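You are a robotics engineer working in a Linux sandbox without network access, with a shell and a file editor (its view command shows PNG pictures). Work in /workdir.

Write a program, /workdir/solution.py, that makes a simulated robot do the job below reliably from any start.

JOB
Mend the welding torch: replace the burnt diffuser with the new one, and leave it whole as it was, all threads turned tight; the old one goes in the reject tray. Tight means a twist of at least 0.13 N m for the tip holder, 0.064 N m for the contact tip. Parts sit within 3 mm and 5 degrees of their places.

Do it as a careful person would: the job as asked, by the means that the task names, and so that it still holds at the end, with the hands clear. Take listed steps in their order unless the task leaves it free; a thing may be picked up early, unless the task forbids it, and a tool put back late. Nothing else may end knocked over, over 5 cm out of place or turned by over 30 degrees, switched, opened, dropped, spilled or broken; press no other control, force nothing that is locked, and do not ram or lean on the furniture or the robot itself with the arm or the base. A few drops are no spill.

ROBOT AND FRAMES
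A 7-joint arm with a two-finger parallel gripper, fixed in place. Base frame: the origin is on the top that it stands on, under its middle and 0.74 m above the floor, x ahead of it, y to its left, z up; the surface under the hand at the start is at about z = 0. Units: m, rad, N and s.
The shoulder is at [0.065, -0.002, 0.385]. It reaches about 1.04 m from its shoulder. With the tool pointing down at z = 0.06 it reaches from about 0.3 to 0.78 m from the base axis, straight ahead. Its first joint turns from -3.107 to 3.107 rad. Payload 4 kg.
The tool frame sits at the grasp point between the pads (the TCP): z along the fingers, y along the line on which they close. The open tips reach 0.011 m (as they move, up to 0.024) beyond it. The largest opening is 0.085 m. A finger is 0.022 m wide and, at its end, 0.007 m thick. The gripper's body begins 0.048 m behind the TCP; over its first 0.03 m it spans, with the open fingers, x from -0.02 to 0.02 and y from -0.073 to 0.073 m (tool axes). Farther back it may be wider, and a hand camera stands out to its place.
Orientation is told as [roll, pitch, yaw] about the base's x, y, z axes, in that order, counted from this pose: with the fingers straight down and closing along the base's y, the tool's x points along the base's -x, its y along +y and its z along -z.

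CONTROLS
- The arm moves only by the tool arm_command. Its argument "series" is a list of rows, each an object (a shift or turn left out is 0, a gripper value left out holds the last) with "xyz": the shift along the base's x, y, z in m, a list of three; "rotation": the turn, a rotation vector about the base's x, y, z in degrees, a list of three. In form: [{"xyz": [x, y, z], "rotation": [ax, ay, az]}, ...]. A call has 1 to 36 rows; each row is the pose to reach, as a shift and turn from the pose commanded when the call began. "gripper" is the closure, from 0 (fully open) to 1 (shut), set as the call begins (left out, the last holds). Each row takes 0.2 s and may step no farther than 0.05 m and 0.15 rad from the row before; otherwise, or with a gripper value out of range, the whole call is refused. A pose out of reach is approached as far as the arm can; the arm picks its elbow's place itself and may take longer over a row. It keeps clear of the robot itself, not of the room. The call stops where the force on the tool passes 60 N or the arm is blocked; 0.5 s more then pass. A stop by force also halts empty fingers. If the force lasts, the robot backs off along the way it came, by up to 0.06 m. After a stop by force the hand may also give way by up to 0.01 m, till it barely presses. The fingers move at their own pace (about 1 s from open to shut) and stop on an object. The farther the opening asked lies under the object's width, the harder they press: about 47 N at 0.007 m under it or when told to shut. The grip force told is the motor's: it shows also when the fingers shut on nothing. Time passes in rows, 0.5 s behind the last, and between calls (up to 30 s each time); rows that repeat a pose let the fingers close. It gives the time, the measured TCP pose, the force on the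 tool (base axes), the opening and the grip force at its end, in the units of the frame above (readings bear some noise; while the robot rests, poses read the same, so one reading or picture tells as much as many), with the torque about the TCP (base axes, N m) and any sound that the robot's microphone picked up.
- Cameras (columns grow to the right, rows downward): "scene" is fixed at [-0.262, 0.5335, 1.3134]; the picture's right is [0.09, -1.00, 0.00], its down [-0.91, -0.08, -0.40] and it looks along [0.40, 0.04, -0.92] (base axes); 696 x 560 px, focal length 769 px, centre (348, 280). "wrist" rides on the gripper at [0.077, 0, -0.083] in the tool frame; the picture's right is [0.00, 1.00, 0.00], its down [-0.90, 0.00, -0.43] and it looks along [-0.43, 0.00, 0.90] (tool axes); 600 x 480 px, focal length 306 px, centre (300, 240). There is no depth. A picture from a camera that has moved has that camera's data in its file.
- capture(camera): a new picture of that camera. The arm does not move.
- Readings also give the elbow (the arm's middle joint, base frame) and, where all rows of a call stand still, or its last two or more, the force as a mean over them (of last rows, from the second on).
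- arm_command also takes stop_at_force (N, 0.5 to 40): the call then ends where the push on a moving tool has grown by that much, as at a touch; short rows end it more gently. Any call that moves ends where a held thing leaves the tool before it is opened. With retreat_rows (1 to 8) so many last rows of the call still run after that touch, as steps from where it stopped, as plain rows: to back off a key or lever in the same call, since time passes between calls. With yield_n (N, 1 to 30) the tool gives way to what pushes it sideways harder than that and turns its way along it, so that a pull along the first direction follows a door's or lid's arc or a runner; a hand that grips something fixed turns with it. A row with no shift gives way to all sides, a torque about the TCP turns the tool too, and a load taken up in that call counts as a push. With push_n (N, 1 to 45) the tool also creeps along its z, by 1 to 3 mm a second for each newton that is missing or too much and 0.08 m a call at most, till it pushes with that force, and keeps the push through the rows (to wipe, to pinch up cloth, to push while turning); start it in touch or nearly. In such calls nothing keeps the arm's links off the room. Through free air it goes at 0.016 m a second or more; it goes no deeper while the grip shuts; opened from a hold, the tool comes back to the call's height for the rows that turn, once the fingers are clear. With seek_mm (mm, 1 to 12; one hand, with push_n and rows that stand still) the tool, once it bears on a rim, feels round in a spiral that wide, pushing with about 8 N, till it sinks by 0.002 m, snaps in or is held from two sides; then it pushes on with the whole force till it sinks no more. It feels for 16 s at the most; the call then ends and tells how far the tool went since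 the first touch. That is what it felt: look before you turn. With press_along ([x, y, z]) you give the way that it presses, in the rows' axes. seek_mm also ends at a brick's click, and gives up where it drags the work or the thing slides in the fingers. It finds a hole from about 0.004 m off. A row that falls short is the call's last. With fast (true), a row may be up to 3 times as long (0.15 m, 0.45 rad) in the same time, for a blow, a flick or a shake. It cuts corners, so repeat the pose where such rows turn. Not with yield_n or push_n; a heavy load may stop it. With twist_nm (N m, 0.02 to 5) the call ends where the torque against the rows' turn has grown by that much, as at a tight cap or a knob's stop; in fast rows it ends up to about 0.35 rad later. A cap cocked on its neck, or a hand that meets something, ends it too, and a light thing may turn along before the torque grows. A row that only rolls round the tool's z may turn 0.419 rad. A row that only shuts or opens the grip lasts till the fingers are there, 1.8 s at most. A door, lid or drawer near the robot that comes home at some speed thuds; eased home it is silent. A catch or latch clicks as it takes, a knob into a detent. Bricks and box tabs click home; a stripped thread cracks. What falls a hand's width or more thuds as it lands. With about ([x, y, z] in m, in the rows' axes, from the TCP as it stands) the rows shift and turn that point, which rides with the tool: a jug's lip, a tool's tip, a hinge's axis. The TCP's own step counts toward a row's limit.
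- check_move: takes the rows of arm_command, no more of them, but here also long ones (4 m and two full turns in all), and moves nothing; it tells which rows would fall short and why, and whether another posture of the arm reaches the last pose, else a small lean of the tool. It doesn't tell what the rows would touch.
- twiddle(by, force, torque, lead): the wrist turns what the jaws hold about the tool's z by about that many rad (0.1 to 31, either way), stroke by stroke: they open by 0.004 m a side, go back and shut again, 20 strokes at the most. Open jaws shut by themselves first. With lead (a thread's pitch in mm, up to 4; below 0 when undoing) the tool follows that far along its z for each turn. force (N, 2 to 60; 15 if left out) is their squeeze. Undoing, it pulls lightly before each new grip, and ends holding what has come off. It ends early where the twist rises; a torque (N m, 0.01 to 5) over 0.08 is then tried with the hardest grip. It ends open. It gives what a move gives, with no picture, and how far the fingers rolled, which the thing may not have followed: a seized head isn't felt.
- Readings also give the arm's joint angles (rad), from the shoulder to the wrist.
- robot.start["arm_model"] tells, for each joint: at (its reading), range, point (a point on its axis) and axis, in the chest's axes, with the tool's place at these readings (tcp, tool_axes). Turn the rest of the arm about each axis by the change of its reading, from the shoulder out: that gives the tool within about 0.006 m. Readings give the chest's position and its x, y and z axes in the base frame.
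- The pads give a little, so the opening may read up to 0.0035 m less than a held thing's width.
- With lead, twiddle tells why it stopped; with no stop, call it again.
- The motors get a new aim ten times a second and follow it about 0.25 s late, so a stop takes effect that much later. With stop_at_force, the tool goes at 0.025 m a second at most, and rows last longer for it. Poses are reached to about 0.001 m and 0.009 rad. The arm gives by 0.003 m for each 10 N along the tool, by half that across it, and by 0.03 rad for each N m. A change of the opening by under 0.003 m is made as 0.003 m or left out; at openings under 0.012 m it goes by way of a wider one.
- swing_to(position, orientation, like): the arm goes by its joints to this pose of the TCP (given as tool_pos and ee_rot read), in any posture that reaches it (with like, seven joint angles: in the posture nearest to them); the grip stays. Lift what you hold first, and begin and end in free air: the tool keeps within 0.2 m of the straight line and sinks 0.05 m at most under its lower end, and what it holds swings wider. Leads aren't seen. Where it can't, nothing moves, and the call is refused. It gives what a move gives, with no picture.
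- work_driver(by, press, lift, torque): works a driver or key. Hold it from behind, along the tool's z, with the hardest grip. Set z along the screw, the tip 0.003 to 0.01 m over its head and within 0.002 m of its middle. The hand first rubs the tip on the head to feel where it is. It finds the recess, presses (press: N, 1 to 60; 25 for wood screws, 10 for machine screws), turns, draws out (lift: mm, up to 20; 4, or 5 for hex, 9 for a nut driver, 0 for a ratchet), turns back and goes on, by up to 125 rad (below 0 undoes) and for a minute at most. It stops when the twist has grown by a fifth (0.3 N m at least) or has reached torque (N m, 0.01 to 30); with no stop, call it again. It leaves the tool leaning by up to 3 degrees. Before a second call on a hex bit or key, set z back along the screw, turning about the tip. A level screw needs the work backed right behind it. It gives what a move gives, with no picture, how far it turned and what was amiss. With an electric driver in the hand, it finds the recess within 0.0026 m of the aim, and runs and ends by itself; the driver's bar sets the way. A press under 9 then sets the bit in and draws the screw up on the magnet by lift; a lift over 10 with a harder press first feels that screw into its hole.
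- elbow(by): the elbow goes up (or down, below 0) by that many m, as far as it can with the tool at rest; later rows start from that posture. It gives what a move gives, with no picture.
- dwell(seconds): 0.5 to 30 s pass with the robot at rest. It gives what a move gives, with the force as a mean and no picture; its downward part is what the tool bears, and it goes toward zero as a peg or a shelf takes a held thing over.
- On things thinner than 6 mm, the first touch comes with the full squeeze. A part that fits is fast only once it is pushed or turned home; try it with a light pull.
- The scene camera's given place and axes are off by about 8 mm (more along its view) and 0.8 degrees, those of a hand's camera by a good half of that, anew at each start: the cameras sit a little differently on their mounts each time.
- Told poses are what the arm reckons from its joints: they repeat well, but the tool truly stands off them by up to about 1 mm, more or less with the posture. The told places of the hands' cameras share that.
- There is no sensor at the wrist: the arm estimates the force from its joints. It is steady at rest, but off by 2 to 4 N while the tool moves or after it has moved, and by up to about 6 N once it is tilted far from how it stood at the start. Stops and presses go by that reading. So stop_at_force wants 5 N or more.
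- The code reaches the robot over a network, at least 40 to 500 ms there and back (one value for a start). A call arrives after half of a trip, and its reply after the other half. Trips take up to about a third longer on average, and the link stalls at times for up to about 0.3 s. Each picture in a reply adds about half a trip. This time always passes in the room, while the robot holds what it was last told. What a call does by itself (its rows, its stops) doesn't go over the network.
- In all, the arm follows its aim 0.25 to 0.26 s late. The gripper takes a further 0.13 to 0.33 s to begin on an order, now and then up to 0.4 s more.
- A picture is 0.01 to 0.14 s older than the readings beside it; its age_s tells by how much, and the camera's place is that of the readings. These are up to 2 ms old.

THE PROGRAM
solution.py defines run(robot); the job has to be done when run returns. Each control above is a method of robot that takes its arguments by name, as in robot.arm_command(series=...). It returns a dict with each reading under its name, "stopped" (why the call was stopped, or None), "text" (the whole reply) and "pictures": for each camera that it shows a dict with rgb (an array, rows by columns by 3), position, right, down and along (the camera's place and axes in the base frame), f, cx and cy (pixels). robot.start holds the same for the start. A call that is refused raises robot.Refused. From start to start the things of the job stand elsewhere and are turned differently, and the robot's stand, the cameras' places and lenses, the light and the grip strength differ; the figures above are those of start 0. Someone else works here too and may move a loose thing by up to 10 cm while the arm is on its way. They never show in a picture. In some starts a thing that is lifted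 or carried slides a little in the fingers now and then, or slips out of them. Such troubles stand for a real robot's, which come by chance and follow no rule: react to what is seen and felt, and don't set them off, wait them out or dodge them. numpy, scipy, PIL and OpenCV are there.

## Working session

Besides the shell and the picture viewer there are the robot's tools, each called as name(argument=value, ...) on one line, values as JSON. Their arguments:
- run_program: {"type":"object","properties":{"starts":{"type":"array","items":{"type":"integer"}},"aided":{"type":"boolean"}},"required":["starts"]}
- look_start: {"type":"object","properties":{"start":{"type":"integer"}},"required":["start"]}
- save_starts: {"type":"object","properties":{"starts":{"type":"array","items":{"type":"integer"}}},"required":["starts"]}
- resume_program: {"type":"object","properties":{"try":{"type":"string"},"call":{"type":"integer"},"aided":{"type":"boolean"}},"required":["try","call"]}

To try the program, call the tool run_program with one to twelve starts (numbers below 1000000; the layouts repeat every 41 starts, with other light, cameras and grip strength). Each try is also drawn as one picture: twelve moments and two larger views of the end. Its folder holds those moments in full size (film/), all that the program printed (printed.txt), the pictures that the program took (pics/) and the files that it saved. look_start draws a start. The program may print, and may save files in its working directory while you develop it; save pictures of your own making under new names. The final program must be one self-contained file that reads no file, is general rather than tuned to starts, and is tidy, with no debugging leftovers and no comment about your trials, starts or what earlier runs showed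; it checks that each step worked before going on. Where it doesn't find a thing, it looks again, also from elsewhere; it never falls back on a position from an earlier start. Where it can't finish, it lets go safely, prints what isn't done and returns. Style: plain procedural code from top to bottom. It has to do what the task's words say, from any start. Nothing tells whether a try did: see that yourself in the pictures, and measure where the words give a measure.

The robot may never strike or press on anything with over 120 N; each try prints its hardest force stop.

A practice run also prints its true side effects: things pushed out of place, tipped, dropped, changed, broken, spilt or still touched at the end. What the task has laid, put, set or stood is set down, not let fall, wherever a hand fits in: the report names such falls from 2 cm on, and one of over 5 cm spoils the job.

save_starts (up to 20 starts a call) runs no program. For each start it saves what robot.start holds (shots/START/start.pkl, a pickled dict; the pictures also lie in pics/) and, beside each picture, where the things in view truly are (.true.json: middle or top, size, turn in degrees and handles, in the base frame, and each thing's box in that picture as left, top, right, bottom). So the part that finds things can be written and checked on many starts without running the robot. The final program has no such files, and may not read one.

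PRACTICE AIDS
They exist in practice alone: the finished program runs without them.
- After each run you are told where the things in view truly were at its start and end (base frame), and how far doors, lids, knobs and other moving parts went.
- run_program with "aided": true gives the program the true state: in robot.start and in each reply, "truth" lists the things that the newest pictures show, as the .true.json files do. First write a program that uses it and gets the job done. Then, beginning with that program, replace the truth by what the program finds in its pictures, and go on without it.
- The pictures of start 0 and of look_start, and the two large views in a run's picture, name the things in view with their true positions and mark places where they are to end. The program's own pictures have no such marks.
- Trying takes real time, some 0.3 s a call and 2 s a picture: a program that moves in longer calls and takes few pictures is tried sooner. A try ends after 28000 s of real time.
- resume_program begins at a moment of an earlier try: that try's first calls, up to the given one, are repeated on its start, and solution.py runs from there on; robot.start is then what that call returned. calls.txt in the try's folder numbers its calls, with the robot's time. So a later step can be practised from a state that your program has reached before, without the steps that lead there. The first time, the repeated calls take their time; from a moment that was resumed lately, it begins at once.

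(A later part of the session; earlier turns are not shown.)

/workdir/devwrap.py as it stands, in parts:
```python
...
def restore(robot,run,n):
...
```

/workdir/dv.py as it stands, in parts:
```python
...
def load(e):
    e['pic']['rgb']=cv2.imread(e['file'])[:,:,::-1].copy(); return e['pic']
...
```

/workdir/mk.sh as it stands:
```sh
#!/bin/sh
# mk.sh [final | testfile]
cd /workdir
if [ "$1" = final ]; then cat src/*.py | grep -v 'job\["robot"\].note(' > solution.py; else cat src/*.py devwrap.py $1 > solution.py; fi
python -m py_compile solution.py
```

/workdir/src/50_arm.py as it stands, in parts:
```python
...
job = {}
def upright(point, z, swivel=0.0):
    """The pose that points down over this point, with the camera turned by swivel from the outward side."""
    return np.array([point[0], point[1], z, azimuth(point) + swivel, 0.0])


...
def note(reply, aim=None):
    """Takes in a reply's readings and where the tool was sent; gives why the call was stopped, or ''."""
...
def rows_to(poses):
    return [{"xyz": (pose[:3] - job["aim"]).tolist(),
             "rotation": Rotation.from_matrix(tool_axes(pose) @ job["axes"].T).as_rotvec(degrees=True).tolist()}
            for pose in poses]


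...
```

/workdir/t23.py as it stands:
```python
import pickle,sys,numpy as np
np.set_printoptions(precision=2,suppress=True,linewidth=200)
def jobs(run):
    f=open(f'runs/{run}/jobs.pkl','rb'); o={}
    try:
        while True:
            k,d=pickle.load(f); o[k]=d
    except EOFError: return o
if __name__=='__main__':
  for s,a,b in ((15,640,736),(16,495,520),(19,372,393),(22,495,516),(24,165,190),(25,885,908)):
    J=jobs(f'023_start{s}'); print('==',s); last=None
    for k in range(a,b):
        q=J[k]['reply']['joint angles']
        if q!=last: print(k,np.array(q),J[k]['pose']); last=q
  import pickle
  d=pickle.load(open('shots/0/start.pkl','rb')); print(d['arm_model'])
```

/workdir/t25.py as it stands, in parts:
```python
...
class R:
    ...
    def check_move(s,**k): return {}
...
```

```bash
cd /workdir && cat src/20_camera.py src/30_rings.py src/40_colours.py src/45_things.py devwrap.py; cat tr.sh sb.sh t30.py t31.py
```

```text
# ---------------------------------------------------------------- camera geometry

def make_shot(picture, mount=np.zeros(6), blockers=()):
    """A picture with its camera, whose told place mount corrects; blockers are point sets that hide the view."""
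    left, _, right = np.linalg.svd(np.array([picture["right"], picture["down"], picture["along"]], float).T)
    shot = {"rgb": np.asarray(picture["rgb"], np.float32), "f": picture["f"],
            "centre": np.array([picture["cx"] - 0.5, picture["cy"] - 0.5]),
            "told": (np.array(picture["position"], float), left @ right), "blockers": list(blockers)}
    return remounted(shot, mount)


def remounted(shot, mount):
    """The shot with its camera shifted and turned (a rotation vector) from its told place."""
    origin, axes = shot["told"]
    return {**shot, "origin": origin + axes @ mount[:3], "axes": axes @ Rotation.from_rotvec(mount[3:]).as_matrix()}


def project(shot, points):
    local = (np.asarray(points, float) - shot["origin"]) @ shot["axes"]
    return shot["centre"] + shot["f"] * local[..., :2] / np.maximum(local[..., 2:], 1e-4)


def sample(image, pixels):
    """The image's values at these pixels, interpolated; zero outside it."""
    grid = np.clip(pixels, -1e4, 1e4).astype(np.float32)
    flat = grid.reshape(-1, grid.shape[-2], 2)
    return cv2.remap(image, flat[..., 0], flat[..., 1], cv2.INTER_LINEAR).reshape(grid.shape[:-1])


def level_grid(centre, half, step):
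    """Points of a level square about the centre, indexed [x, y]."""
    ticks = np.arange(-round(half / step), round(half / step) + 1) * step
    x, y = np.meshgrid(ticks, ticks, indexing="ij")
    return np.asarray(centre, float) + np.stack([x, y, 0 * x], -1)


def crossing(sightings):
    """The point nearest to the rays of these (shot, point) sightings, and how far the worst ray misses it."""
    rays = [(shot["origin"], (point - shot["origin"]) / np.linalg.norm(point - shot["origin"])) for shot, point in sightings]
    across = [np.eye(3) - np.outer(way, way) for _, way in rays]
    point = np.linalg.lstsq(sum(across), sum(a @ origin for a, (origin, _) in zip(across, rays)), rcond=None)[0]
    return point, max(np.linalg.norm(a @ (point - origin)) for a, (origin, _) in zip(across, rays))



def on_line(shot, seen, start, along):
    """The point of a line (start, unit direction) that is nearest to the shot's ray through a point, and how near."""
    ray = seen - shot["origin"]
    depth, station = np.linalg.lstsq(np.stack([ray, -along], 1), start - shot["origin"], rcond=None)[0]
    return start + station * along, np.linalg.norm(shot["origin"] + depth * ray - start - station * along)

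# ---------------------------------------------------------------- round faces, measured finely

def tones(shot, face):
    """For each of the face's edges, the picture in the tone that rises across that edge."""
    logs = 100 * np.log(shot["rgb"] + 10)
    return [logs @ np.float32(tone) for _, tone, _ in face]


def spot_face(shot, guess, face, reach):
    """The likeliest centre, within reach of the guess and on its level, of a face with round edges; and its score."""
    outer = max(radius for radius, _, _ in face)
    step = max(0.0003, 0.5 * np.linalg.norm(guess - shot["origin"]) / shot["f"])
    grid = level_grid(guess, reach + outer + 3 * step, step)
    offsets = level_grid([0, 0, 0], outer + 2 * step, step)[..., :2]
    apart = np.linalg.norm(offsets, axis=-1) + 1e-9
    score = 0
    for (radius, _, weight), tone in zip(face, tones(shot, face)):
        slope = np.gradient(cv2.GaussianBlur(sample(tone, project(shot, grid)), (0, 0), 1.0))
        band = np.exp(-0.5 * ((apart - radius) / (0.8 * step)) ** 2)
        for axis in (0, 1):
            kernel = np.float32(weight * band / band.sum() * offsets[..., axis] / apart)
            score = score + cv2.filter2D(slope[axis] / (np.hypot(*slope) + 1.5), -1, kernel)
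    score[np.linalg.norm(grid - guess, axis=-1) > reach] = -1
    best = np.unravel_index(np.argmax(score), score.shape)
    return grid[best], float(score[best])


def fit_face(shot, centre, face):
    """Fits the face's round edges on the centre's level: centre, radii and the share of the edges found."""
    pictures = tones(shot, face)
    pixel = np.linalg.norm(centre - shot["origin"]) / shot["f"]
    spokes = circle(1.0, 0.0, 72)
    radii = np.array([radius for radius, _, _ in face])
    shares = np.repeat([weight / len(spokes) for _, _, weight in face], len(spokes))
    design = np.hstack([np.tile(spokes[:, :2], (len(face), 1)), np.repeat(np.eye(len(face)), len(spokes), 0)])
    for span in (3.5, 3.0, 2.5):
        across = np.linspace(-span, span, 29) * pixel
        offsets, strengths = [], []
        for radius, tone in zip(radii, pictures):
            points = centre + spokes[:, None] * (radius + across)[None, :, None]
            slope = np.gradient(cv2.blur(sample(tone, project(shot, points)), (5, 1)), across / pixel, axis=1)
            peak = slope.max(1, keepdims=True)
            crest = np.maximum(slope - 0.5 * peak, 0) + 1e-9
            offsets.append(crest @ across / crest.sum(1))
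            strengths.append(np.clip(peak[:, 0] / 6.0, 0, 1))
        offsets, strengths = np.concatenate(offsets), np.concatenate(strengths)
        weights = strengths * shares + 1e-8
        for _ in range(6):
            change = np.linalg.lstsq(design * weights[:, None] ** 0.5, offsets * weights ** 0.5, rcond=None)[0]
            misses = np.abs(design @ change - offsets) / pixel
            weights = strengths * shares / (1 + (misses / 0.3) ** 2) + 1e-8
        centre, radii = centre + [change[0], change[1], 0], radii + change[2:]
    return centre, radii, float(np.sum(shares * (misses < 0.8) * (strengths > 0.5)))
# ---------------------------------------------------------------- things, found by their colours

def colours(shot):
    """Masks of the colours that matter, judged against the bench's own colour in this picture."""
    if "masks" not in shot:
        rgb = cv2.GaussianBlur(shot["rgb"], (0, 0), 0.8)
        r, g, b = np.moveaxis(rgb[::4, ::4], -1, 0)
        benchlike = (g > 1.02 * r) & (g < 1.45 * r) & (g > 0.98 * b) & (g < 1.35 * b) & (g > 45) & (g < 160)
        bench = np.median(rgb[::4, ::4][benchlike], 0) if benchlike.sum() > 200 else np.float32([85, 97, 87])
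        r, g, b = np.moveaxis((rgb + 4) / (bench + 4), -1, 0)
        light, red, blue = (r + g + b) / 3, np.log(r / g), np.log(b / g)
        seen = np.ones(light.shape, np.uint8)
        for points in shot["blockers"]:
            cv2.fillConvexPoly(seen, cv2.convexHull(np.int32(np.clip(project(shot, points), -3e3, 3e3))), 0)
        masks = {
            "seen": seen,
            "bench": (np.abs(red) < 0.065) & (np.abs(blue) < 0.09) & (light > 0.35) & (light < 1.5),
            "blue": blue - red / 2 > 0.3,
            "orange": (red - blue / 2 > 0.6) & (r > 0.95),
            "metal": (blue - red / 2 < -0.28) & (red - blue / 2 > 0.2),
            "white": (light > np.where(red > 0.065, 1.05, 1.5)) & (np.abs(red - 0.1) < 0.16) & (np.abs(blue) < 0.18),
            "black": (light < 0.62) & (np.abs(red - 0.2) < 0.15) & (np.abs(blue) < 0.22),
        }
        shot["masks"] = {name: np.float32(mask * seen) for name, mask in masks.items()}
    return shot["masks"]


def agreement(shots, clues, places):
    """How well the clues (colour, weight, points) hold at each place (x, y, heading): 1 at best."""
    scores = []
    for batch in np.array_split(places, 1 + len(places) // 5000):
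        cos, sin, score = np.cos(batch[:, 2:]), np.sin(batch[:, 2:]), 0
        for colour, weight, (x, y, z) in ((colour, weight, points.T) for colour, weight, points in clues):
            points = np.stack([batch[:, :1] + cos * x - sin * y, batch[:, 1:2] + sin * x + cos * y, 0 * cos + z], -1)
            views = [(colours(shot), project(shot, points)) for shot in shots]
            hits, seen = (sum(sample(masks[name], pixels) for masks, pixels in views) for name in (colour, "seen"))
            score = score + weight * (hits / np.maximum(seen, 1)).mean(1)
        scores.append(score)
    return np.concatenate(scores) / sum(max(weight, 0) for _, weight, _ in clues)


def refine(shots, clues, place, step):
    """The best place for the clues within a step or two of this one, and their agreement there."""
    for scale in (1.0, 0.5, 0.25):
        places = place + scale * lattice((-1, 1), (-1, 1), (-1, 1), 0.34) * [step, step, 0.2]
        scores = agreement(shots, clues, places)
        place = places[scores > scores.max() - 0.01].mean(0)
    return place, float(scores.max())


def fit_clues(shots, clues, centre, reach, step=0.01):
    """The best place for the clues within reach of the centre, and their agreement; the first holds at any heading."""
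    spots = level_grid([centre[0], centre[1], 0], reach, step).reshape(-1, 3)
    spots = spots[agreement(shots, clues[:1], spots) > 0.45]
    if not len(spots):
        return np.array([centre[0], centre[1], 0.0]), 0.0
    places = (spots[:, None] + np.arange(-12, 12)[:, None] * [0, 0, np.pi / 12]).reshape(-1, 3)
    return refine(shots, clues, places[np.argmax(agreement(shots, clues, places))], step)
# ---------------------------------------------------------------- what the things look like

def slab_clues(colour, xs, ys, top):
    """Clues for a low rectangular thing of one colour that stands free on the bench."""
    def rim(grown, levels):
        return np.vstack([outline(np.add(xs, [-grown, grown]), np.add(ys, [-grown, grown]), z) for z in levels])
    return [(colour, 1.0, rim(-0.003, [top])), (colour, -1.0, rim(0.006, [0, top])), ("bench", 0.5, rim(0.018, [0]))]


def on_sheet(along, up):
    """Points on the leaflet's leaning face, by their ranges along its foot and up its slope."""
    return lattice((0, 0), along, up, 0.02) @ turned(0.0, SHEET_LEAN).T - [0.02, 0, 0]


SHEET_LEAN = np.radians(30)
THINGS = {
    "torch": {
        "clues": [("metal", 1.0, lattice((0, 0), (0, 0), (0.1, 0.165), 0.008)),
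                  ("black", 0.5, lattice((0.045, 0.09), (-0.012, 0.012), (0.026, 0.026), 0.012))]
                 + slab_clues("blue", (-0.03, 0.114), (-0.035, 0.035), 0.01),
        "solids": [((-0.03, 0.114), (-0.035, 0.035), (-0.01, 0.01)), ((0.017, 0.058), (-0.021, 0.021), (0.02, 0.081), 0.0, 0.66),
                   ((-0.04, 0.017), (0, 0), (0.058, 0.058), 0.0125, 0.62), ((0, 0), (0, 0), (0.075, 0.1), 0.015),
                   ((0, 0), (0, 0), (0.1, 0.134), 0.005)]},
    "tray": {
        "clues": [("orange", 0.5, circle(0.03, 0.006))] + slab_clues("metal", (-0.065, 0.065), (-0.05, 0.05), 0.03),
        "solids": [((-0.065, 0.065), (y, y), (0, 0.027), 0.004) for y in (-0.048, 0.048)]
                  + [((x, x), (-0.05, 0.05), (0, 0.027), 0.004) for x in (-0.063, 0.063)]},
    "peg block": {
        "clues": [("blue", 0.5, circle(0.01, 0.01))] + slab_clues("blue", (-0.05, 0.05), (-0.022, 0.022), 0.01),
        "solids": [((-0.05, 0.05), (-0.022, 0.022), (-0.01, 0.01))]
                  + [((x, x), (0, 0), (0, 0.018), 0.005) for x in (-0.025, 0.025)]},
    "tip block": {
        "clues": [("blue", 0.5, circle(0.013, 0.014))] + slab_clues("blue", (-0.022, 0.022), (-0.022, 0.022), 0.014),
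        "solids": [((-0.022, 0.022), (-0.022, 0.022), (-0.01, 0.014))]},
    "leaflet": {
        "clues": [("white", 0.2, on_sheet((-0.01, 0.01), (0.03, 0.05))),
                  ("white", 1.0, on_sheet((-0.2, 0.2), (0.007, 0.007))),
                  ("bench", 1.0, lattice((-0.034, -0.034), (-0.2, 0.2), (0, 0), 0.02))]
                 + [("white", weight, on_sheet((y, y), (0.01, 0.2)))
                    for y, weight in ((-0.222, -0.3), (-0.203, 0.4), (0.203, 0.4), (0.222, -0.3))],
        "solids": [((-0.018, 0.13), (-0.212, 0.212), (-0.012, 0.3), 0.0, SHEET_LEAN)]},
}

STAND = solid((0, 0, 0), (-0.12, 0.15), (-0.13, 0.22), (0, 0.1))

# Heights count from a part's foot. A profile lists stretches (from, to, radius). The fingertips end at grip on a standing
# part and at waist on a lying one. On the torch, seat is the foot's level; merely slipped on, a part is proud by so much,
# and by clear it is well off. The top face has round edges (radius, tone that rises outward across it, weight), and is
# taken as seen where its two marks add up to sure.
DIFFUSER = {"height": 0.018, "width": 0.02, "profile": [(0, 0.018, 0.01)], "grip": 0.0045, "waist": 0.0095,
            "seat": 0.111, "proud": 0.0, "clear": 0.045}
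PARTS = {
    "nozzle": {"height": 0.086, "width": 0.028,
               "profile": [(0, 0.02, 0.014), (0.02, 0.062, 0.014), (0.062, 0.076, 0.013), (0.076, 0.086, 0.0108)],
               "grip": 0.0465, "waist": 0.04, "seat": 0.09, "proud": 0.002, "clear": 0.105, "colour": "metal",
               "face": [(0.008, (1, 0, 0), 1.0)], "heel": [(0.011, (1, 0, 0), 1.0)], "sure": 1.5},
    "tip holder": {"height": 0.048, "width": 0.017, "profile": [(0, 0.022, 0.0095), (0.022, 0.048, 0.0052)],
                   "grip": 0.0045, "waist": 0.0095, "seat": 0.129, "proud": 0.008, "clear": 0.045, "colour": "metal",
                   "face": [(0.0035, (-1.5, 0.8, 0), 0.55), (0.0007, (1.5, 0, 0), 0.45)], "sure": 1.22},
    "new diffuser": {**DIFFUSER, "colour": "white",
                     "face": [(0.01, (-0.4, -0.3, -0.3), 0.5), (0.0053, (0.4, 0.3, 0.3), 0.5)], "sure": 1.02},
    "burnt diffuser": {**DIFFUSER, "colour": "black"},
}

# The height of a diffuser's gas holes, the tip holder's pitch, the opening that tells a grip across the corners of its
# hexagon, and the tool's level for gripping the contact tip.
GAS_HOLES, PITCH, ACROSS_CORNERS, TIP_GRIP = 0.011, 0.00125, 0.018, 0.179


def part_points(name):
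    """Points on a part's skin, in its own axes."""
    return np.vstack([circle(radius, z, 12) for low, high, radius in PARTS[name]["profile"]
                      for z in np.linspace(low, high, int((high - low) / 0.012) + 2)])


def lying_clues(name, level):
    """Clues for a part that lies on its side on this level, its waist at the place and its top toward the heading."""
    part = PARTS[name]

    def skin(stations, radius, angles):
        return np.array([[station - part["waist"], radius * np.sin(angle), level + part["width"] / 2 + radius * np.cos(angle)]
                         for station in stations for angle in angles])

    back, flanks = np.linspace(-0.7, 0.7, 5), (-np.pi / 2, np.pi / 2)
    stretches = [(np.linspace(low + 0.0012, high - 0.0012, 7), radius) for low, high, radius in part["profile"]]
    inside = np.vstack([skin(stations, radius, back) for stations, radius in stretches])
    sides = np.vstack([skin(stations, radius - 0.0012, flanks) for stations, radius in stretches])
    beside = np.vstack([skin(stations, radius + 0.002, flanks) for stations, radius in stretches])
    beyond = np.vstack([skin([-0.0015], stretches[0][1], back), skin([part["height"] + 0.0015], stretches[-1][1], back)])
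    return [(part["colour"], 0.1, circle(0.003, level + part["width"] - 0.001, 6)), (part["colour"], 1.0, inside),
            (part["colour"], 0.3, sides), ("bench", -0.3, sides), (part["colour"], -0.6, beside), (part["colour"], -0.4, beyond)]



# ======== development wrapper
_run = run
class _Spy:
    def __init__(s, robot):
        s.r=robot; s.start=robot.start; s.Refused=robot.Refused; s.f=open('trace.txt','w'); s.n=0; s.pics=[]; s.j=open('jobs.pkl','wb'); s.known={}
    def note(s,*a):
        s.f.write('   # '+' '.join(str(np.round(x,4)) if isinstance(x,(float,np.ndarray)) else str(x) for x in a)+'\n'); s.f.flush()
    def __getattr__(s,k):
        import inspect,pickle
        def call(**kw):
            if 'survey' in job and 'sv' not in s.__dict__:
                s.sv=pickle.dump([{a:(b.astype('uint8') if a=='rgb' else b) for a,b in x.items() if a!='masks'} for x in job['survey']],open('survey.pkl','wb'))
            pickle.dump((s.n,{a:(b if a!='reply' else {c:d for c,d in b.items() if c!='pictures'}) for a,b in job.items() if a not in('robot','survey')}),s.j); s.j.flush()
            r=getattr(s.r,k)(**kw); s.n+=1
            st=[f.function for f in inspect.stack()[1:] if f.function not in('command','glide','move','run','_run','persist','<module>') and f.filename==inspect.stack()[0].filename]
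            o=f"{s.n} {'/'.join(st[::-1])}"
            if 'tool_pos' in r:
                o+=f" t{r['t']:.0f} p{r['tool_pos']} r{np.round(r['ee_rot'],2).tolist()} w{r['grip_width']} g{r['grasp_force']:.0f} F{np.round(r.get('mean force',r.get('force')),0).tolist()}".replace(', ',',')
                if 'elbow' in r:
                    wr=np.array(r['tool_pos'])-0.31*(Rotation.from_euler('xyz',r['ee_rot']).as_matrix()*[-1,1,-1])[:,2]
                    side=(np.array(r['elbow'])-SHOULDER)@turned(azimuth(wr))[:,1]
                    if abs(side)>0.04: o+=f" ELBOW{side:.2f}"
                if 'heard' in r['text']: o+=' '+[l for l in r['text'].split('\n') if 'heard' in l][0]
                if k=='twiddle': o+=f" rolled {r.get('fingers rolled')}"
            if r['stopped']: o+=' STOP '+r['stopped'][:110]
            for t in r.get('truth') or []:
                if t['name']=='scrap' or 'centre' not in t: continue
                key=np.r_[t['centre'],t.get('tilt',0)/2000]
                if t['name'] not in s.known or np.abs(key-s.known[t['name']]).max()>0.0006 or k=='twiddle' and 'tip' in t['name'] and 'block' not in t['name']:
                    s.known[t['name']]=key
                    o+=f" | {t['name']} {t['centre']} y{t['yaw']:.0f} t{t.get('tilt')}".replace(', ',',') if not (job.get('held') and job['held']['name'] in t['name'].replace('contact tip','tip holder')) else ''
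                if job.get('held') and t['name']==job['held']['name'].replace('nozzle','torch nozzle') and 'tool_pos' in r:
                    R=Rotation.from_euler('xyz',r['ee_rot']).as_matrix()*[-1,1,-1]
                    o+=f" HAND{np.round(R.T@(np.array(t['centre'])-r['tool_pos'])*1e3).astype(int).tolist()}t{t.get('tilt')}".replace(' ','').replace('HAND',' HAND')
            s.f.write(o+'\n'); s.f.flush()
            if k=='capture':
                p=dict(r['pictures'][kw['camera']]); p.pop('rgb')
                s.pics.append(dict(n=s.n,where=st[::-1],pic=p,cam=kw['camera'],truth=r.get('truth'),mount=job['mount'],pose=job['pose'],axes=job['axes'],width=job['width'],things=dict(job['things']),held=job['held']))
                pickle.dump(s.pics,open('pics.pkl','wb'))
            return r
        return call
def run(robot):
    import builtins,traceback
    spy=_Spy(robot)
    globals()['print']=lambda *a: (spy.note('PRINT',*a),str(a[0]).startswith('Setback') or builtins.print(f'[{spy.n}]',*a))
    try: (TEST if 'TEST' in globals() else _run)(spy)
    except Exception as e:
        spy.note(traceback.format_exc()); builtins.print(f'[{spy.n}] CRASH',repr(e)[:200])

def restore(robot,run,n):
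    import pickle
    f=open(f'/workdir/runs/{run}/jobs.pkl','rb')
    while True:
        k,d=pickle.load(f)
        if k==n: break
    job.clear(); job.update({'fallen':set(PARTS),'knocks':0}); job.update(d); job['robot']=robot
    if __import__('os').path.exists(f'/workdir/runs/{run}/survey.pkl'): job['survey']=[{**x,'rgb':np.float32(x['rgb'])} for x in pickle.load(open(f'/workdir/runs/{run}/survey.pkl','rb'))]
#!/bin/sh
# tr.sh run from to
sed -n "/^$2 /,/^$3 /p" runs/$1/trace.txt | grep -v -E "arm_takes|look$|# measure" | sed -E 's/^([0-9]+) [^ ]*\/([^/ ]+\/[^/ ]+)/\1 \2/; s/ ELBOW[-0-9.]+//; s/; the commanded pose[^|H]*//; s/ \| (contact tip|peg block|tip block|torch leaflet|reject tray|insulating ring) \[[^]]*\] y[-0-9]+ t[0-9None]+//g; s/\.0([],])/\1/g' | cut -c1-${4:-190}
#!/bin/sh
# setbacks per run
for d in runs/$1_start*; do printf "%s: " ${d#runs/}; awk '/^[0-9]+ /{n=$1} /PRINT/{sub(/.*PRINT /,""); sub(/Setback: the /,""); printf "[%s] %s ", n, substr($0,1,44)} /arm_takes/{c++} /swing|square_up/{s++} END{printf " {checks %d squares %d}\n",c,s}' $d/trace.txt | cut -c1-${2:-420}; done
from t23 import *
import sys
J=jobs(sys.argv[1]); last=None
for k in range(int(sys.argv[2]),int(sys.argv[3])):
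    q=J[k]['reply']['joint angles']
    if q!=last: print(k,np.array(q),J[k]['pose'],J[k]['reply']['elbow']); last=q
from t23 import *
import glob,sys
for r in sorted(sum((glob.glob(f'runs/{a}_start*') for a in sys.argv[1:]),[])):
    J=jobs(r[5:]); Q=np.array([j['reply']['joint angles'] for j in J.values()])
    print(r[5:],'j2min %.2f@%d'%(Q[:,1].min(),Q[:,1].argmin()),'j3max %.1f'%abs(Q[:,2]).max(),'j1',Q[:,0].min().round(1),Q[:,0].max().round(1),'j6min %.2f'%Q[:,5].min(),'j5 %.1f'%abs(Q[:,4]).max(),end=' | ')
    import collections
    c=collections.Counter('/'.join(l.split()[1].split('/')[:2]) for l in open(r+'/trace.txt') if 'arm_takes' in l); print([x for x in c.most_common(2) if x[1]>9])
```

```bash
cd /workdir && ls shots | head -70 | tr '\n' ' '; python - <<'E'
import pickle,glob,numpy as np
for s in range(41):
    try: d=pickle.load(open(f'shots/{s}/start.pkl','rb'))
    except Exception as e: print(s,e); continue
    print(s, np.round(d['joint angles'],2), np.round(d['tool_pos'],2), np.round(d['ee_rot'],2))
E
ls runs | tail -30
```

```text
0 1 10 11 12 13 14 15 16 17 18 19 2 20 21 22 23 24 25 26 27 28 29 3 30 31 32 33 34 35 36 37 38 39 4 40 41 42 43 44 45 46 47 48 49 5 50 51 52 53 54 55 56 57 58 59 6 7 8 9 0 [ 1.21  0.1  -0.04  1.59  0.    1.45  1.89] [0.17 0.33 0.46] [0. 0. 0.]
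1 [-0.05  0.27 -0.72  1.73  0.19  1.21  2.43] [0.39 0.18 0.37] [0. 0. 0.]
2 [-0.15  0.48  0.54  1.45 -0.25  1.28 -2.43] [ 0.49 -0.23  0.36] [0. 0. 0.]
3 [ 0.24  0.4   0.92  1.34 -0.31  1.56 -2.5 ] [ 0.48 -0.15  0.46] [0. 0. 0.]
4 [ 0.11  0.23  0.41  1.57 -0.09  1.37 -2.84] [ 0.45 -0.08  0.42] [0. 0. 0.]
5 [ 0.44  0.55  0.85  1.46 -0.41  1.32 -2.7 ] [ 0.54 -0.04  0.35] [-0.  0.  0.]
6 [ 1.05  0.31 -0.04  1.56  0.01  1.27  2.05] [0.26 0.38 0.38] [0. 0. 0.]
7 [-0.04  0.52 -0.75  1.15  0.35  1.59  2.5 ] [0.51 0.18 0.45] [0. 0. 0.]
8 [ 0.03  0.31 -0.65  1.61  0.19  1.28  2.44] [0.41 0.2  0.39] [0. 0. 0.]
9 [-0.06  0.52 -0.72  1.23  0.33  1.52  2.52] [0.52 0.17 0.43] [0. 0. 0.]
10 [ 1.49  0.14 -0.02  1.57  0.    1.44  1.63] [0.08 0.37 0.45] [-0.  0.  0.]
11 [ 0.51  0.47 -0.21  1.3   0.1   1.38  2.43] [0.46 0.3  0.39] [0. 0. 0.]
12 [ 0.73  0.41 -0.04  1.21  0.02  1.52  2.37] [0.41 0.33 0.44] [ 0.  0. -0.]
13 [ 0.98  0.4  -0.08  1.51  0.04  1.23  2.07] [0.29 0.4  0.36] [ 0. -0. -0.]
14 [ 0.88  0.27 -0.05  1.47  0.01  1.4   2.21] [0.31 0.34 0.43] [0. 0. 0.]
15 [ 0.73  0.28 -0.01  1.4   0.    1.47  2.4 ] [0.38 0.29 0.45] [0. 0. 0.]
16 [-0.16  0.56 -0.87  1.23  0.42  1.53  2.48] [0.52 0.15 0.43] [0. 0. 0.]
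17 [ 0.34  0.26 -0.4   1.42  0.1   1.48  2.41] [0.39 0.24 0.45] [0. 0. 0.]
18 [ 0.31  0.22  0.64  1.47 -0.13  1.5  -2.81] [ 0.45 -0.07  0.46] [0. 0. 0.]
19 [-0.33  0.53 -0.88  1.46  0.41  1.34  2.56] [0.51 0.1  0.37] [ 0.  0. -0.]
20 [ 0.5   0.54  0.87  1.44 -0.42  1.35 -2.76] [ 0.54 -0.01  0.36] [0. 0. 0.]
21 [ 0.47  0.48 -0.25  1.34  0.12  1.33  2.42] [0.46 0.29 0.38] [0. 0. 0.]
22 [ 1.    0.32 -0.08  1.59  0.02  1.23  2.06] [0.27 0.37 0.37] [0. 0. 0.]
23 [-0.18  0.55 -0.84  1.22  0.4   1.54  2.54] [0.53 0.14 0.43] [0. 0. 0.]
24 [ 0.67  0.48 -0.08  1.35  0.04  1.32  2.39] [0.43 0.33 0.37] [0. 0. 0.]
25 [ 1.55  0.33  0.14  1.38 -0.05  1.44  1.74] [0.11 0.45 0.43] [0. 0. 0.]
26 [ 0.24  0.61 -0.47  1.16  0.26  1.43  2.47] [0.53 0.25 0.38] [0. 0. 0.]
27 [ 0.37  0.5   0.75  1.41 -0.34  1.36 -2.75] [ 0.54 -0.04  0.37] [ 0. -0.  0.]
28 [-0.23  0.6  -0.97  1.28  0.48  1.5   2.46] [0.52 0.14 0.41] [0. 0. 0.]
29 [-0.05  0.52 -0.73  1.24  0.34  1.5   2.51] [0.52 0.17 0.42] [0. 0. 0.]
30 [ 1.03  0.28 -0.08  1.44  0.02  1.42  2.03] [0.26 0.38 0.43] [ 0.  0. -0.]
31 [ 0.26  0.5  -0.45  1.33  0.22  1.36  2.43] [0.48 0.25 0.38] [ 0. -0.  0.]
32 [-0.11  0.54 -0.75  1.29  0.36  1.45  2.53] [0.52 0.15 0.4 ] [0. 0. 0.]
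33 [ 2.25 -0.78  1.4   1.53  0.78  1.72  2.36] [0.47 0.   0.43] [ 0. -0. -0.]
34 [-0.78  0.63 -1.56  1.44  0.64  1.67  2.44] [0.46 0.03 0.45] [0. 0. 0.]
35 [-0.11  0.54 -0.82  1.2   0.38  1.56  2.51] [0.52 0.16 0.44] [-0.  0.  0.]
36 [-2.29 -0.65 -1.33  1.58 -0.64  1.7  -2.22] [ 0.42 -0.04  0.44] [ 0. -0.  0.]
37 [ 0.27  0.48 -0.42  1.26  0.19  1.44  2.47] [0.48 0.25 0.41] [0. 0. 0.]
38 [ 0.43  0.54  0.86  1.43 -0.41  1.35 -2.7 ] [ 0.54 -0.04  0.36] [-0.  0.  0.]
39 [ 0.87  0.27 -0.05  1.46  0.02  1.41  2.22] [0.32 0.33 0.43] [ 0. -0.  0.]
40 [ 0.93  0.29 -0.03  1.55  0.01  1.3   2.18] [0.3  0.35 0.4 ] [0. 0. 0.]
028_start34
029_start18
030_start18
031_start25
032_start17
033_start17
034_start0
034_start12
034_start18
034_start2
034_start21
034_start23
034_start25
034_start28
034_start29
034_start34
034_start39
034_start9
035_start0
035_start17
035_start21
035_start23
035_start29
035_start30
035_start31
035_start33
035_start35
035_start36
035_start40
035_start5
```

```bash
cd /workdir && ./sb.sh 035 600; python t31.py 035; grep -n "PRINT" runs/035_start0/trace.txt | head -3
```

```text
035_start0: [94] arm did not get through (it fell short). [95] arm did not get through (it fell short). [96] arm did not get through (it fell short). [97] arm did not get through (it fell short). [98] arm did not get through (it fell short). [99] arm did not get through (it fell short). [110] arm did not get through (it fell short). [111] arm did not get through (it fell short). [112] arm did not get through (it fell short). [113] arm did not get through (it fell short). [114] arm did not get through (it fell short). [125] arm did not get through (it fell short). [126] arm did not get through (it fell sho
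035_start17: [396] The torch is mended, and the burnt diffuser   {checks 209 squares 0}
035_start21: [362] The torch is mended, and the burnt diffuser   {checks 130 squares 0}
035_start23: [366] The torch is mended, and the burnt diffuser   {checks 179 squares 0}
035_start29: [502] The torch is mended, and the burnt diffuser   {checks 317 squares 0}
035_start30: [373] The torch is mended, and the burnt diffuser   {checks 185 squares 0}
035_start31: [255] The torch is mended, and the burnt diffuser   {checks 69 squares 0}
035_start33: [2282] Stopped: there is no free spot for the tip h  {checks 2213 squares 0}
035_start35: [406] The torch is mended, and the burnt diffuser   {checks 216 squares 0}
035_start36: [220] The torch is mended, and the burnt diffuser   {checks 22 squares 0}
035_start40: [66] tip holder slipped out of the fingers. [169] tip holder slipped out of the fingers. [304] The torch is mended, and the burnt diffuser   {checks 46 squares 0}
035_start5: [288] The torch is mended, and the burnt diffuser   {checks 102 squares 0}
035_start0 j2min 0.10@0 j3max 1.8 j1 0.7 1.8 j6min 0.51 j5 1.7 | [('reject/discard', 16), ('put_aside/park', 12)]
035_start17 j2min 0.26@0 j3max 1.1 j1 -0.1 1.4 j6min 0.11 j5 0.9 | [('put_aside/park', 190)]
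035_start21 j2min 0.32@16 j3max 1.1 j1 -0.2 1.2 j6min 0.28 j5 0.9 | [('put_aside/park', 89), ('fit_diffuser/slip_over', 26)]
035_start23 j2min 0.16@15 j3max 1.2 j1 -0.4 1.2 j6min 0.11 j5 1.0 | [('put_aside/park', 160)]
035_start29 j2min 0.28@15 j3max 1.1 j1 -0.1 1.4 j6min 0.16 j5 1.0 | [('put_aside/park', 298)]
035_start30 j2min 0.23@16 j3max 1.1 j1 -0.3 1.2 j6min 0.14 j5 1.0 | [('put_aside/park', 166)]
035_start31 j2min 0.48@2 j3max 1.0 j1 -0.1 1.4 j6min -0.20 j5 1.0 | [('put_aside/park', 50)]
035_start33 j2min -1.30@150 j3max 2.5 j1 2.3 3.1 j6min 0.76 j5 1.5 | [('put_aside/park', 1062), ('stand_down/park', 1061)]
035_start35 j2min 0.26@15 j3max 1.1 j1 -0.1 1.3 j6min 0.25 j5 1.0 | [('put_aside/park', 197)]
035_start36 j2min -1.42@93 j3max 3.0 j1 -2.9 -1.7 j6min 0.43 j5 1.3 | []
035_start40 j2min 0.29@0 j3max 1.0 j1 -0.1 1.9 j6min 0.26 j5 1.0 | [('screw_on/slip_over', 21)]
035_start5 j2min 0.42@2 j3max 1.0 j1 -0.3 1.0 j6min 0.28 j5 0.9 | [('put_aside/park', 83)]
107:   # PRINT Setback: the arm did not get through (it fell short).
109:   # PRINT Setback: the arm did not get through (it fell short).
111:   # PRINT Setback: the arm did not get through (it fell short).
```

```bash
cd /workdir && sed -n '/^74 /,/^96 /p' runs/035_start0/trace.txt | cut -c1-230 | grep -v "# measure"; python t30.py 035_start0 90 96; grep -n "park" runs/035_start29/trace.txt | awk '{print $1,$2}' | sed -n '1,4p;$p'; cat t23.py; grep -m3 -B3 "put_aside/park" runs/035_start29/trace.txt | cut -c1-200; ls runs/035_start29; sed -n '60,70p' runs/035_start29/calls.txt | cut -c1-400
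```

```text
74 put_aside/park/set_down/lower t404 p[0.1193,0.5002,0.0287] r[0.01,0.0,-1.69] w0.0173 g47 F[-1.0,-0.0,1.0] STOP stopped in row 13: the force on the tool changed by as much as was asked; the commanded pose now lies on the r
75 put_aside/park/set_down/lower t405 p[0.1192,0.5001,0.0287] r[-0.0,0.0,-1.69] w0.0173 g47 F[0.0,-1.0,1.0] STOP stopped in row 4: the force on the tool changed by as much as was asked; the commanded pose now lies on the ro
76 put_aside/park/set_down/let_go/set_fingers t407 p[0.1192,0.5002,0.0286] r[-0.0,0.0,-1.69] w0.0353 g0 F[0.0,-1.0,1.0]
77 put_aside/park/set_down t409 p[0.1193,0.5,0.0878] r[-0.0,0.0,-1.68] w0.0353 g0 F[1.0,-1.0,0.0]
78 reject/get_off_torch/grip_on_torch/set_fingers t410 p[0.1193,0.5,0.0876] r[-0.0,0.0,-1.68] w0.0385 g0 F[0.0,-1.0,0.0]
79 reject/get_off_torch/grip_on_torch/travel t413 p[0.2789,0.5201,0.2089] r[0.0,-0.0,-1.97] w0.0385 g0 F[1.0,-1.0,1.0]
80 reject/get_off_torch/grip_on_torch t415 p[0.279,0.5198,0.189] r[-0.0,0.0,-1.97] w0.0385 g0 F[0.0,-2.0,0.0]
81 reject/get_off_torch/grip_on_torch/lower t418 p[0.2787,0.5204,0.1387] r[-0.0,0.0,-1.97] w0.0385 g0 F[1.0,1.0,1.0] ELBOW0.04
82 reject/get_off_torch/grip_on_torch/close_on/set_fingers t420 p[0.279,0.5203,0.1389] r[0.0,0.0,-1.97] w0.0194 g36 F[-0.0,1.0,1.0] ELBOW0.04
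83 reject/get_off_torch t422 p[0.2786,0.5205,0.1845] r[-0.0,-0.0,-1.97] w0.0194 g36 F[0.0,-1.0,0.0]
84 reject/discard/find_tray/look_round/<genexpr>/arm_takes
85 reject/discard/find_tray/look_round/travel t427 p[0.2734,0.6444,0.2399] r[0.0,0.0,2.99] w0.0194 g36 F[-2.0,-1.0,-1.0] ELBOW0.05
86 reject/discard/find_tray/look_round/look | insulating ring [0.28,0.52,0.109] y-90 t0 | tip holder [0.119,0.499,0.011] y52 t0
87 reject/discard/find_tray/look_round/<genexpr>/arm_takes
88 reject/discard/find_tray/look_round/travel t432 p[0.2738,0.6441,0.2401] r[0.0,-0.0,-1.9] w0.0194 g36 F[0.0,-0.0,0.0] HAND[0,0,19]t0
89 reject/discard/find_tray/look_round/look
90 reject/discard/find_tray/look_round/<genexpr>/arm_takes
91 reject/discard/find_tray/look_round/travel t436 p[0.274,0.6447,0.2403] r[0.0,-0.0,-0.49] w0.0194 g36 F[0.0,-1.0,-1.0] HAND[0,0,19]t0
92 reject/discard/find_tray/look_round/look
93 reject/discard/<genexpr>/has_room/arm_takes
94 reject/discard/travel t441 p[0.267,0.7002,0.1743] r[0.0,0.0,-1.37] w0.0194 g36 F[1.0,1.0,1.0] HAND[0,0,19]t0
   # PRINT Setback: the arm did not get through (it fell short).
95 back_off t442 p[0.2658,0.6985,0.1983] r[0.0,0.01,-1.37] w0.0194 g36 F[-0.0,1.0,-1.0] HAND[0,0,19]t1
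   # PRINT Setback: the arm did not get through (it fell short).
96 back_off t444 p[0.2659,0.6965,0.2182] r[0.0,0.02,-1.37] w0.0194 g36 F[-0.0,1.0,-1.0] HAND[0,0,19]t1
90 [ 1.34  1.06  0.32  0.65 -0.28  1.46  0.1 ] [0.27 0.64 0.24 1.25 0.  ] [0.15, 0.358, 0.5871]
91 [ 1.28  1.06  0.11  0.65 -0.09  1.44  1.43] [0.27 0.64 0.24 2.65 0.  ] [0.1709, 0.3499, 0.5909]
94 [ 1.29  1.42  0.28  0.04 -0.27  1.69  0.5 ] [ 0.27  0.7   0.17  1.77 -0.01] [0.182, 0.398, 0.448]
95 [ 1.29  1.38  0.31  0.04 -0.31  1.71  0.5 ] [ 0.27  0.7   0.2   1.77 -0.01] [0.1809, 0.3959, 0.4608]
44:32 put_aside/park/has_room/arm_takes
45:33 put_aside/park/set_down/travel
46:34 put_aside/park/set_down
47:35 put_aside/park/set_down/lower
374:362 put_aside/park/set_down
import pickle,sys,numpy as np
np.set_printoptions(precision=2,suppress=True,linewidth=200)
def jobs(run):
    f=open(f'runs/{run}/jobs.pkl','rb'); o={}
    try:
        while True:
            k,d=pickle.load(f); o[k]=d
    except EOFError: return o
if __name__=='__main__':
  for s,a,b in ((15,640,736),(16,495,520),(19,372,393),(22,495,516),(24,165,190),(25,885,908)):
    J=jobs(f'023_start{s}'); print('==',s); last=None
    for k in range(a,b):
        q=J[k]['reply']['joint angles']
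        if q!=last: print(k,np.array(q),J[k]['pose']); last=q
  import pickle
  d=pickle.load(open('shots/0/start.pkl','rb')); print(d['arm_model'])
29 put_aside/get_off_torch/grip_on_torch/lower t59 p[0.4198,0.2202,0.1601] r[0.0,-0.0,-2.59] w0.0462 g0 F[-0.0,-1.0,-0.0]
30 put_aside/get_off_torch/grip_on_torch/close_on/set_fingers t62 p[0.4196,0.2202,0.1601] r[0.0,-0.0,-2.59] w0.0279 g31 F[-0.0,-1.0,-0.0]
31 put_aside/get_off_torch t65 p[0.42,0.2201,0.265] r[-0.01,0.0,-2.59] w0.0279 g31 F[-0.0,-0.0,-2.0] heard: pop HAND[0,0,27]t1
32 put_aside/park/has_room/arm_takes
33 put_aside/park/set_down/travel t70 p[0.4801,0.0993,0.1304] r[0.0,0.0,-2.91] w0.0279 g31 F[-1.0,-1.0,-2.0] HAND[0,0,27]t0
34 put_aside/park/set_down t72 p[0.4804,0.0997,0.09] r[0.0,0.0,-2.91] w0.0279 g31 F[-0.0,-0.0,-1.0] HAND[1,0,27]t0
calls.txt
film
film.png
jobs.pkl
pics
pics.pkl
printed.txt
solution.py
survey.pkl
trace.txt
60 340.2 s check_move
61 340.5 s check_move
62 340.9 s check_move
63 341.2 s check_move
64 341.6 s check_move
65 341.9 s check_move
66 342.3 s check_move
67 342.7 s check_move
68 343.0 s check_move
69 343.4 s check_move
70 343.8 s check_move
```

```bash
cd /workdir && sed -n '/^52 /,/^59 /p' runs/035_start29/trace.txt | cut -c1-200; python t30.py 035_start29 50 60;  python t30.py 035_start29 354 360; cat x5.py; cat ed.py
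```

```text
52 put_aside/get_off_torch/unscrew_holder/twiddle t277 p[0.4199,0.2201,0.1631] r[-0.0,-0.0,0.53] w0.0258 g0 F[-1.0,-2.0,1.0] ELBOW-0.18 rolled -6.283 | contact tip [0.42,0.22,0.167] y-180 t0
53 put_aside/get_off_torch/unscrew_holder/twiddle t278 p[0.4199,0.2201,0.1631] r[-0.0,-0.0,0.53] w0.0258 g0 F[-1.0,-2.0,1.0] ELBOW-0.18
54 put_aside/get_off_torch/unscrew_holder/twiddle t315 p[0.4194,0.2202,0.1644] r[-0.0,-0.0,0.53] w0.0258 g0 F[0.0,-1.0,-0.0] ELBOW-0.18 rolled -6.283 | contact tip [0.42,0.22,0.168] y-180 t0
55 put_aside/get_off_torch/unscrew_holder/twiddle t317 p[0.4194,0.2202,0.1644] r[-0.0,-0.0,0.53] w0.0258 g0 F[0.0,-1.0,-0.0] ELBOW-0.18
56 put_aside/get_off_torch/unscrew_holder/twiddle t337 p[0.4204,0.2196,0.1696] r[0.0,-0.0,1.23] w0.0167 g52 F[-1.0,-1.0,-0.0] ELBOW-0.21 rolled -3.84 STOP it has come off its thread and is still held 
57 put_aside/get_off_torch t339 p[0.4199,0.2198,0.2027] r[0.0,-0.0,1.23] w0.0167 g52 F[-1.0,-2.0,-1.0] ELBOW-0.21
58 put_aside/park/has_room/arm_takes
59 put_aside/park/has_room/arm_takes
50 [-0.04  0.84 -0.93  1.9   0.89  0.88  2.32] [0.42 0.22 0.16 3.67 0.  ] [0.3699, -0.0189, 0.669]
52 [-0.04  0.84 -0.93  1.9   0.89  0.88  2.32] [0.42 0.22 0.16 3.67 0.  ] [0.3689, -0.0199, 0.67]
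54 [-0.04  0.84 -0.93  1.9   0.89  0.88  2.32] [0.42 0.22 0.16 3.67 0.01] [0.368, -0.02, 0.6708]
56 [-0.12  0.92 -1.09  1.89  0.99  1.    2.95] [0.42 0.22 0.17 4.37 0.  ] [0.3879, -0.048, 0.644]
57 [-0.14  0.87 -1.15  1.86  0.92  1.06  2.99] [0.42 0.22 0.2  4.37 0.  ] [0.3739, -0.055, 0.6599]
354 [-0.14  0.87 -1.15  1.86  0.92  1.06  2.99] [0.42 0.22 0.2  4.37 0.  ] [0.3739, -0.055, 0.6599]
355 [-0.11  0.81 -1.04  1.86  0.84  0.99  3.06] [0.42 0.22 0.2  4.37 0.  ] [0.3581, -0.04, 0.6791]
356 [ 0.92  0.62 -0.27  2.09  0.34  0.47  0.37] [0.22 0.33 0.14 1.81 0.  ] [0.212, 0.1901, 0.7279]
357 [ 1.2   0.74 -0.07  2.09  0.15  0.31 -0.15] [ 0.18  0.36  0.09  1.25 -0.  ] [0.1681, 0.2619, 0.696]
358 [ 1.22  0.84 -0.04  2.09  0.16  0.21 -0.15] [ 0.18  0.36  0.05  1.25 -0.  ] [0.174, 0.293, 0.6649]
359 [ 1.22  0.9  -0.03  2.08  0.16  0.16 -0.16] [ 0.18  0.36  0.03  1.25 -0.  ] [0.177, 0.3072, 0.648]

def TEST(robot):
    import pickle
    for l in open('/workdir/cases.txt'):
        run,n,name=l.strip().split(' ',2); restore(robot,run,int(n))
        if abs(job['reply']['t']-robot.start['t'])<8 and np.allclose(job['reply']['tool_pos'],robot.start['tool_pos'],atol=0.003): break
    else: print('no case'); return
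    note(robot.start); job['held']=None; job['parts'][name]=None; job['failed'].clear(); job['fallen'].add(name)
    if name not in job['last seen'] or np.linalg.norm(job['last seen'][name][:2]-job['pose'][:2])>0.1: job['last seen'][name]=job['pose'][:3]
    def fetch(name):
        if name=='burnt diffuser': lift(name,find(name)); discard()
        else: pick_up(name)
    try: persist(fetch,name); print('OK',name,np.round(job['held']['foot'],3) if job['held'] else '')
    except Unfinished as e: print('FAIL',name,e)
def edit(p,*pairs):
    s=open(p).read()
    for a,b in pairs:
        if isinstance(a,tuple):
            i=s.index(a[0]); j=s.index(a[1],i) if a[1] else len(s); s=s[:i]+b+s[j:]
        else:
            assert a in s,(p,a); s=s.replace(a,b)
    open(p,'w').write(s)
```

```bash
cd /workdir && cat > x6.py <<'E'

def TEST(robot):
    restore(robot,'035_start29',57); note(robot.start)
    p=job['pose']; print(p)
    goal=upright(np.array([0.45,0.1]),0.2)
    rows=rows_to([(p+goal)/2,goal]); print(rows)
    r=robot.check_move(series=rows); print(r['text'], list(r))
    rows[1]['rotation']=[0,0,float(np.degrees(goal[3]-p[3]))]; print(rows)
    r=robot.check_move(series=rows); print(r['text'])
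    r=robot.check_move(series=rows[1:]); print(r['text'])
    rows=rows_to(list(np.linspace(p,goal,8)[1:]))
    r=robot.check_move(series=rows); print(r['text'])
E
./mk.sh x6.py
```

```text
(no output)
```

resume_program(try="035_start29", call=57)

```text
start 29: the program ran to its end; ended at 341 s after 4 calls; force stops 0; side effects: tn holder is still touched; picture: runs/036_start29/film.png
truly, at the start (base frame, m): new diffuser middle [0.48, 0.318, 0.009], turned -143.0 degrees; tip holder middle [0.42, 0.22, 0.14], turned -180.0 degrees; contact tip middle [0.42, 0.22, 0.161], turned -180.0 degrees; torch nozzle middle [0.42, 0.22, 0.133], turned 180.0 degrees; scrap top [0.67, 0.23, 0.004], turned 180.0 degrees; torch leaflet middle [0.504, -0.062, 0.133], turned -168.0 degrees; reject tray middle [0.67, 0.23, 0.015], turned 180.0 degrees
truly, at the end (base frame, m): insulating ring middle [0.42, 0.22, 0.109], turned -180.0 degrees; new diffuser middle [0.48, 0.318, 0.009], turned -143.0 degrees; tip holder middle [0.42, 0.22, 0.185], turned 41.0 degrees; contact tip middle [0.42, 0.22, 0.206], turned 41.0 degrees; torch nozzle middle [0.481, 0.1, 0.043], turned 162.0 degrees; burnt diffuser middle [0.42, 0.22, 0.12], turned -180.0 degrees; scrap top [0.67, 0.23, 0.004], turned 180.0 degrees; peg block middle [0.25, 0.28, 0.01], turned 180.0 degrees; tip block middle [0.21, 0.18, 0.007], turned 180.0 degrees; torch leaflet middle [0.504, -0.062, 0.133], turned -168.0 degrees; reject tray middle [0.67, 0.23, 0.015], turned 180.0 degrees
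[0] [4.19900000e-01 2.19700000e-01 2.02600000e-01 4.37360265e+00
 2.00002500e-03]
[0] [{'xyz': [0.015050000000000008, -0.059850000000000014, -0.0012999999999999956], 'rotation': [-0.351086672382586, -0.0013910283339964257, -118.10334759323663]}, {'xyz': [0.030100000000000016, -0.1197, -0.002599999999999991], 'rotation': [0.13346738980483433, -0.35351863496309466, 123.7923528584028]}]
[1] would fall short: row 2 (row 2: joint 6, 7 at its end (1 is at the shoulder); short by 0.028 m and 1.868 rad; another posture of the arm reaches the last pose) ['stopped', 'text', 'would fall short', 'pictures']
[1] [{'xyz': [0.015050000000000008, -0.059850000000000014, -0.0012999999999999956], 'rotation': [-0.351086672382586, -0.0013910283339964257, -118.10334759323663]}, {'xyz': [0.030100000000000016, -0.1197, -0.002599999999999991], 'rotation': [0, 0, -236.20757873121465]}]
[2] every row is in reach
[3] every row is in reach
[4] would fall short: row 6, 7 (row 6: joint 6, 7 at its end (1 is at the shoulder); short by 0.008 m and 2.461 rad; another posture of the arm reaches the last pose)
```

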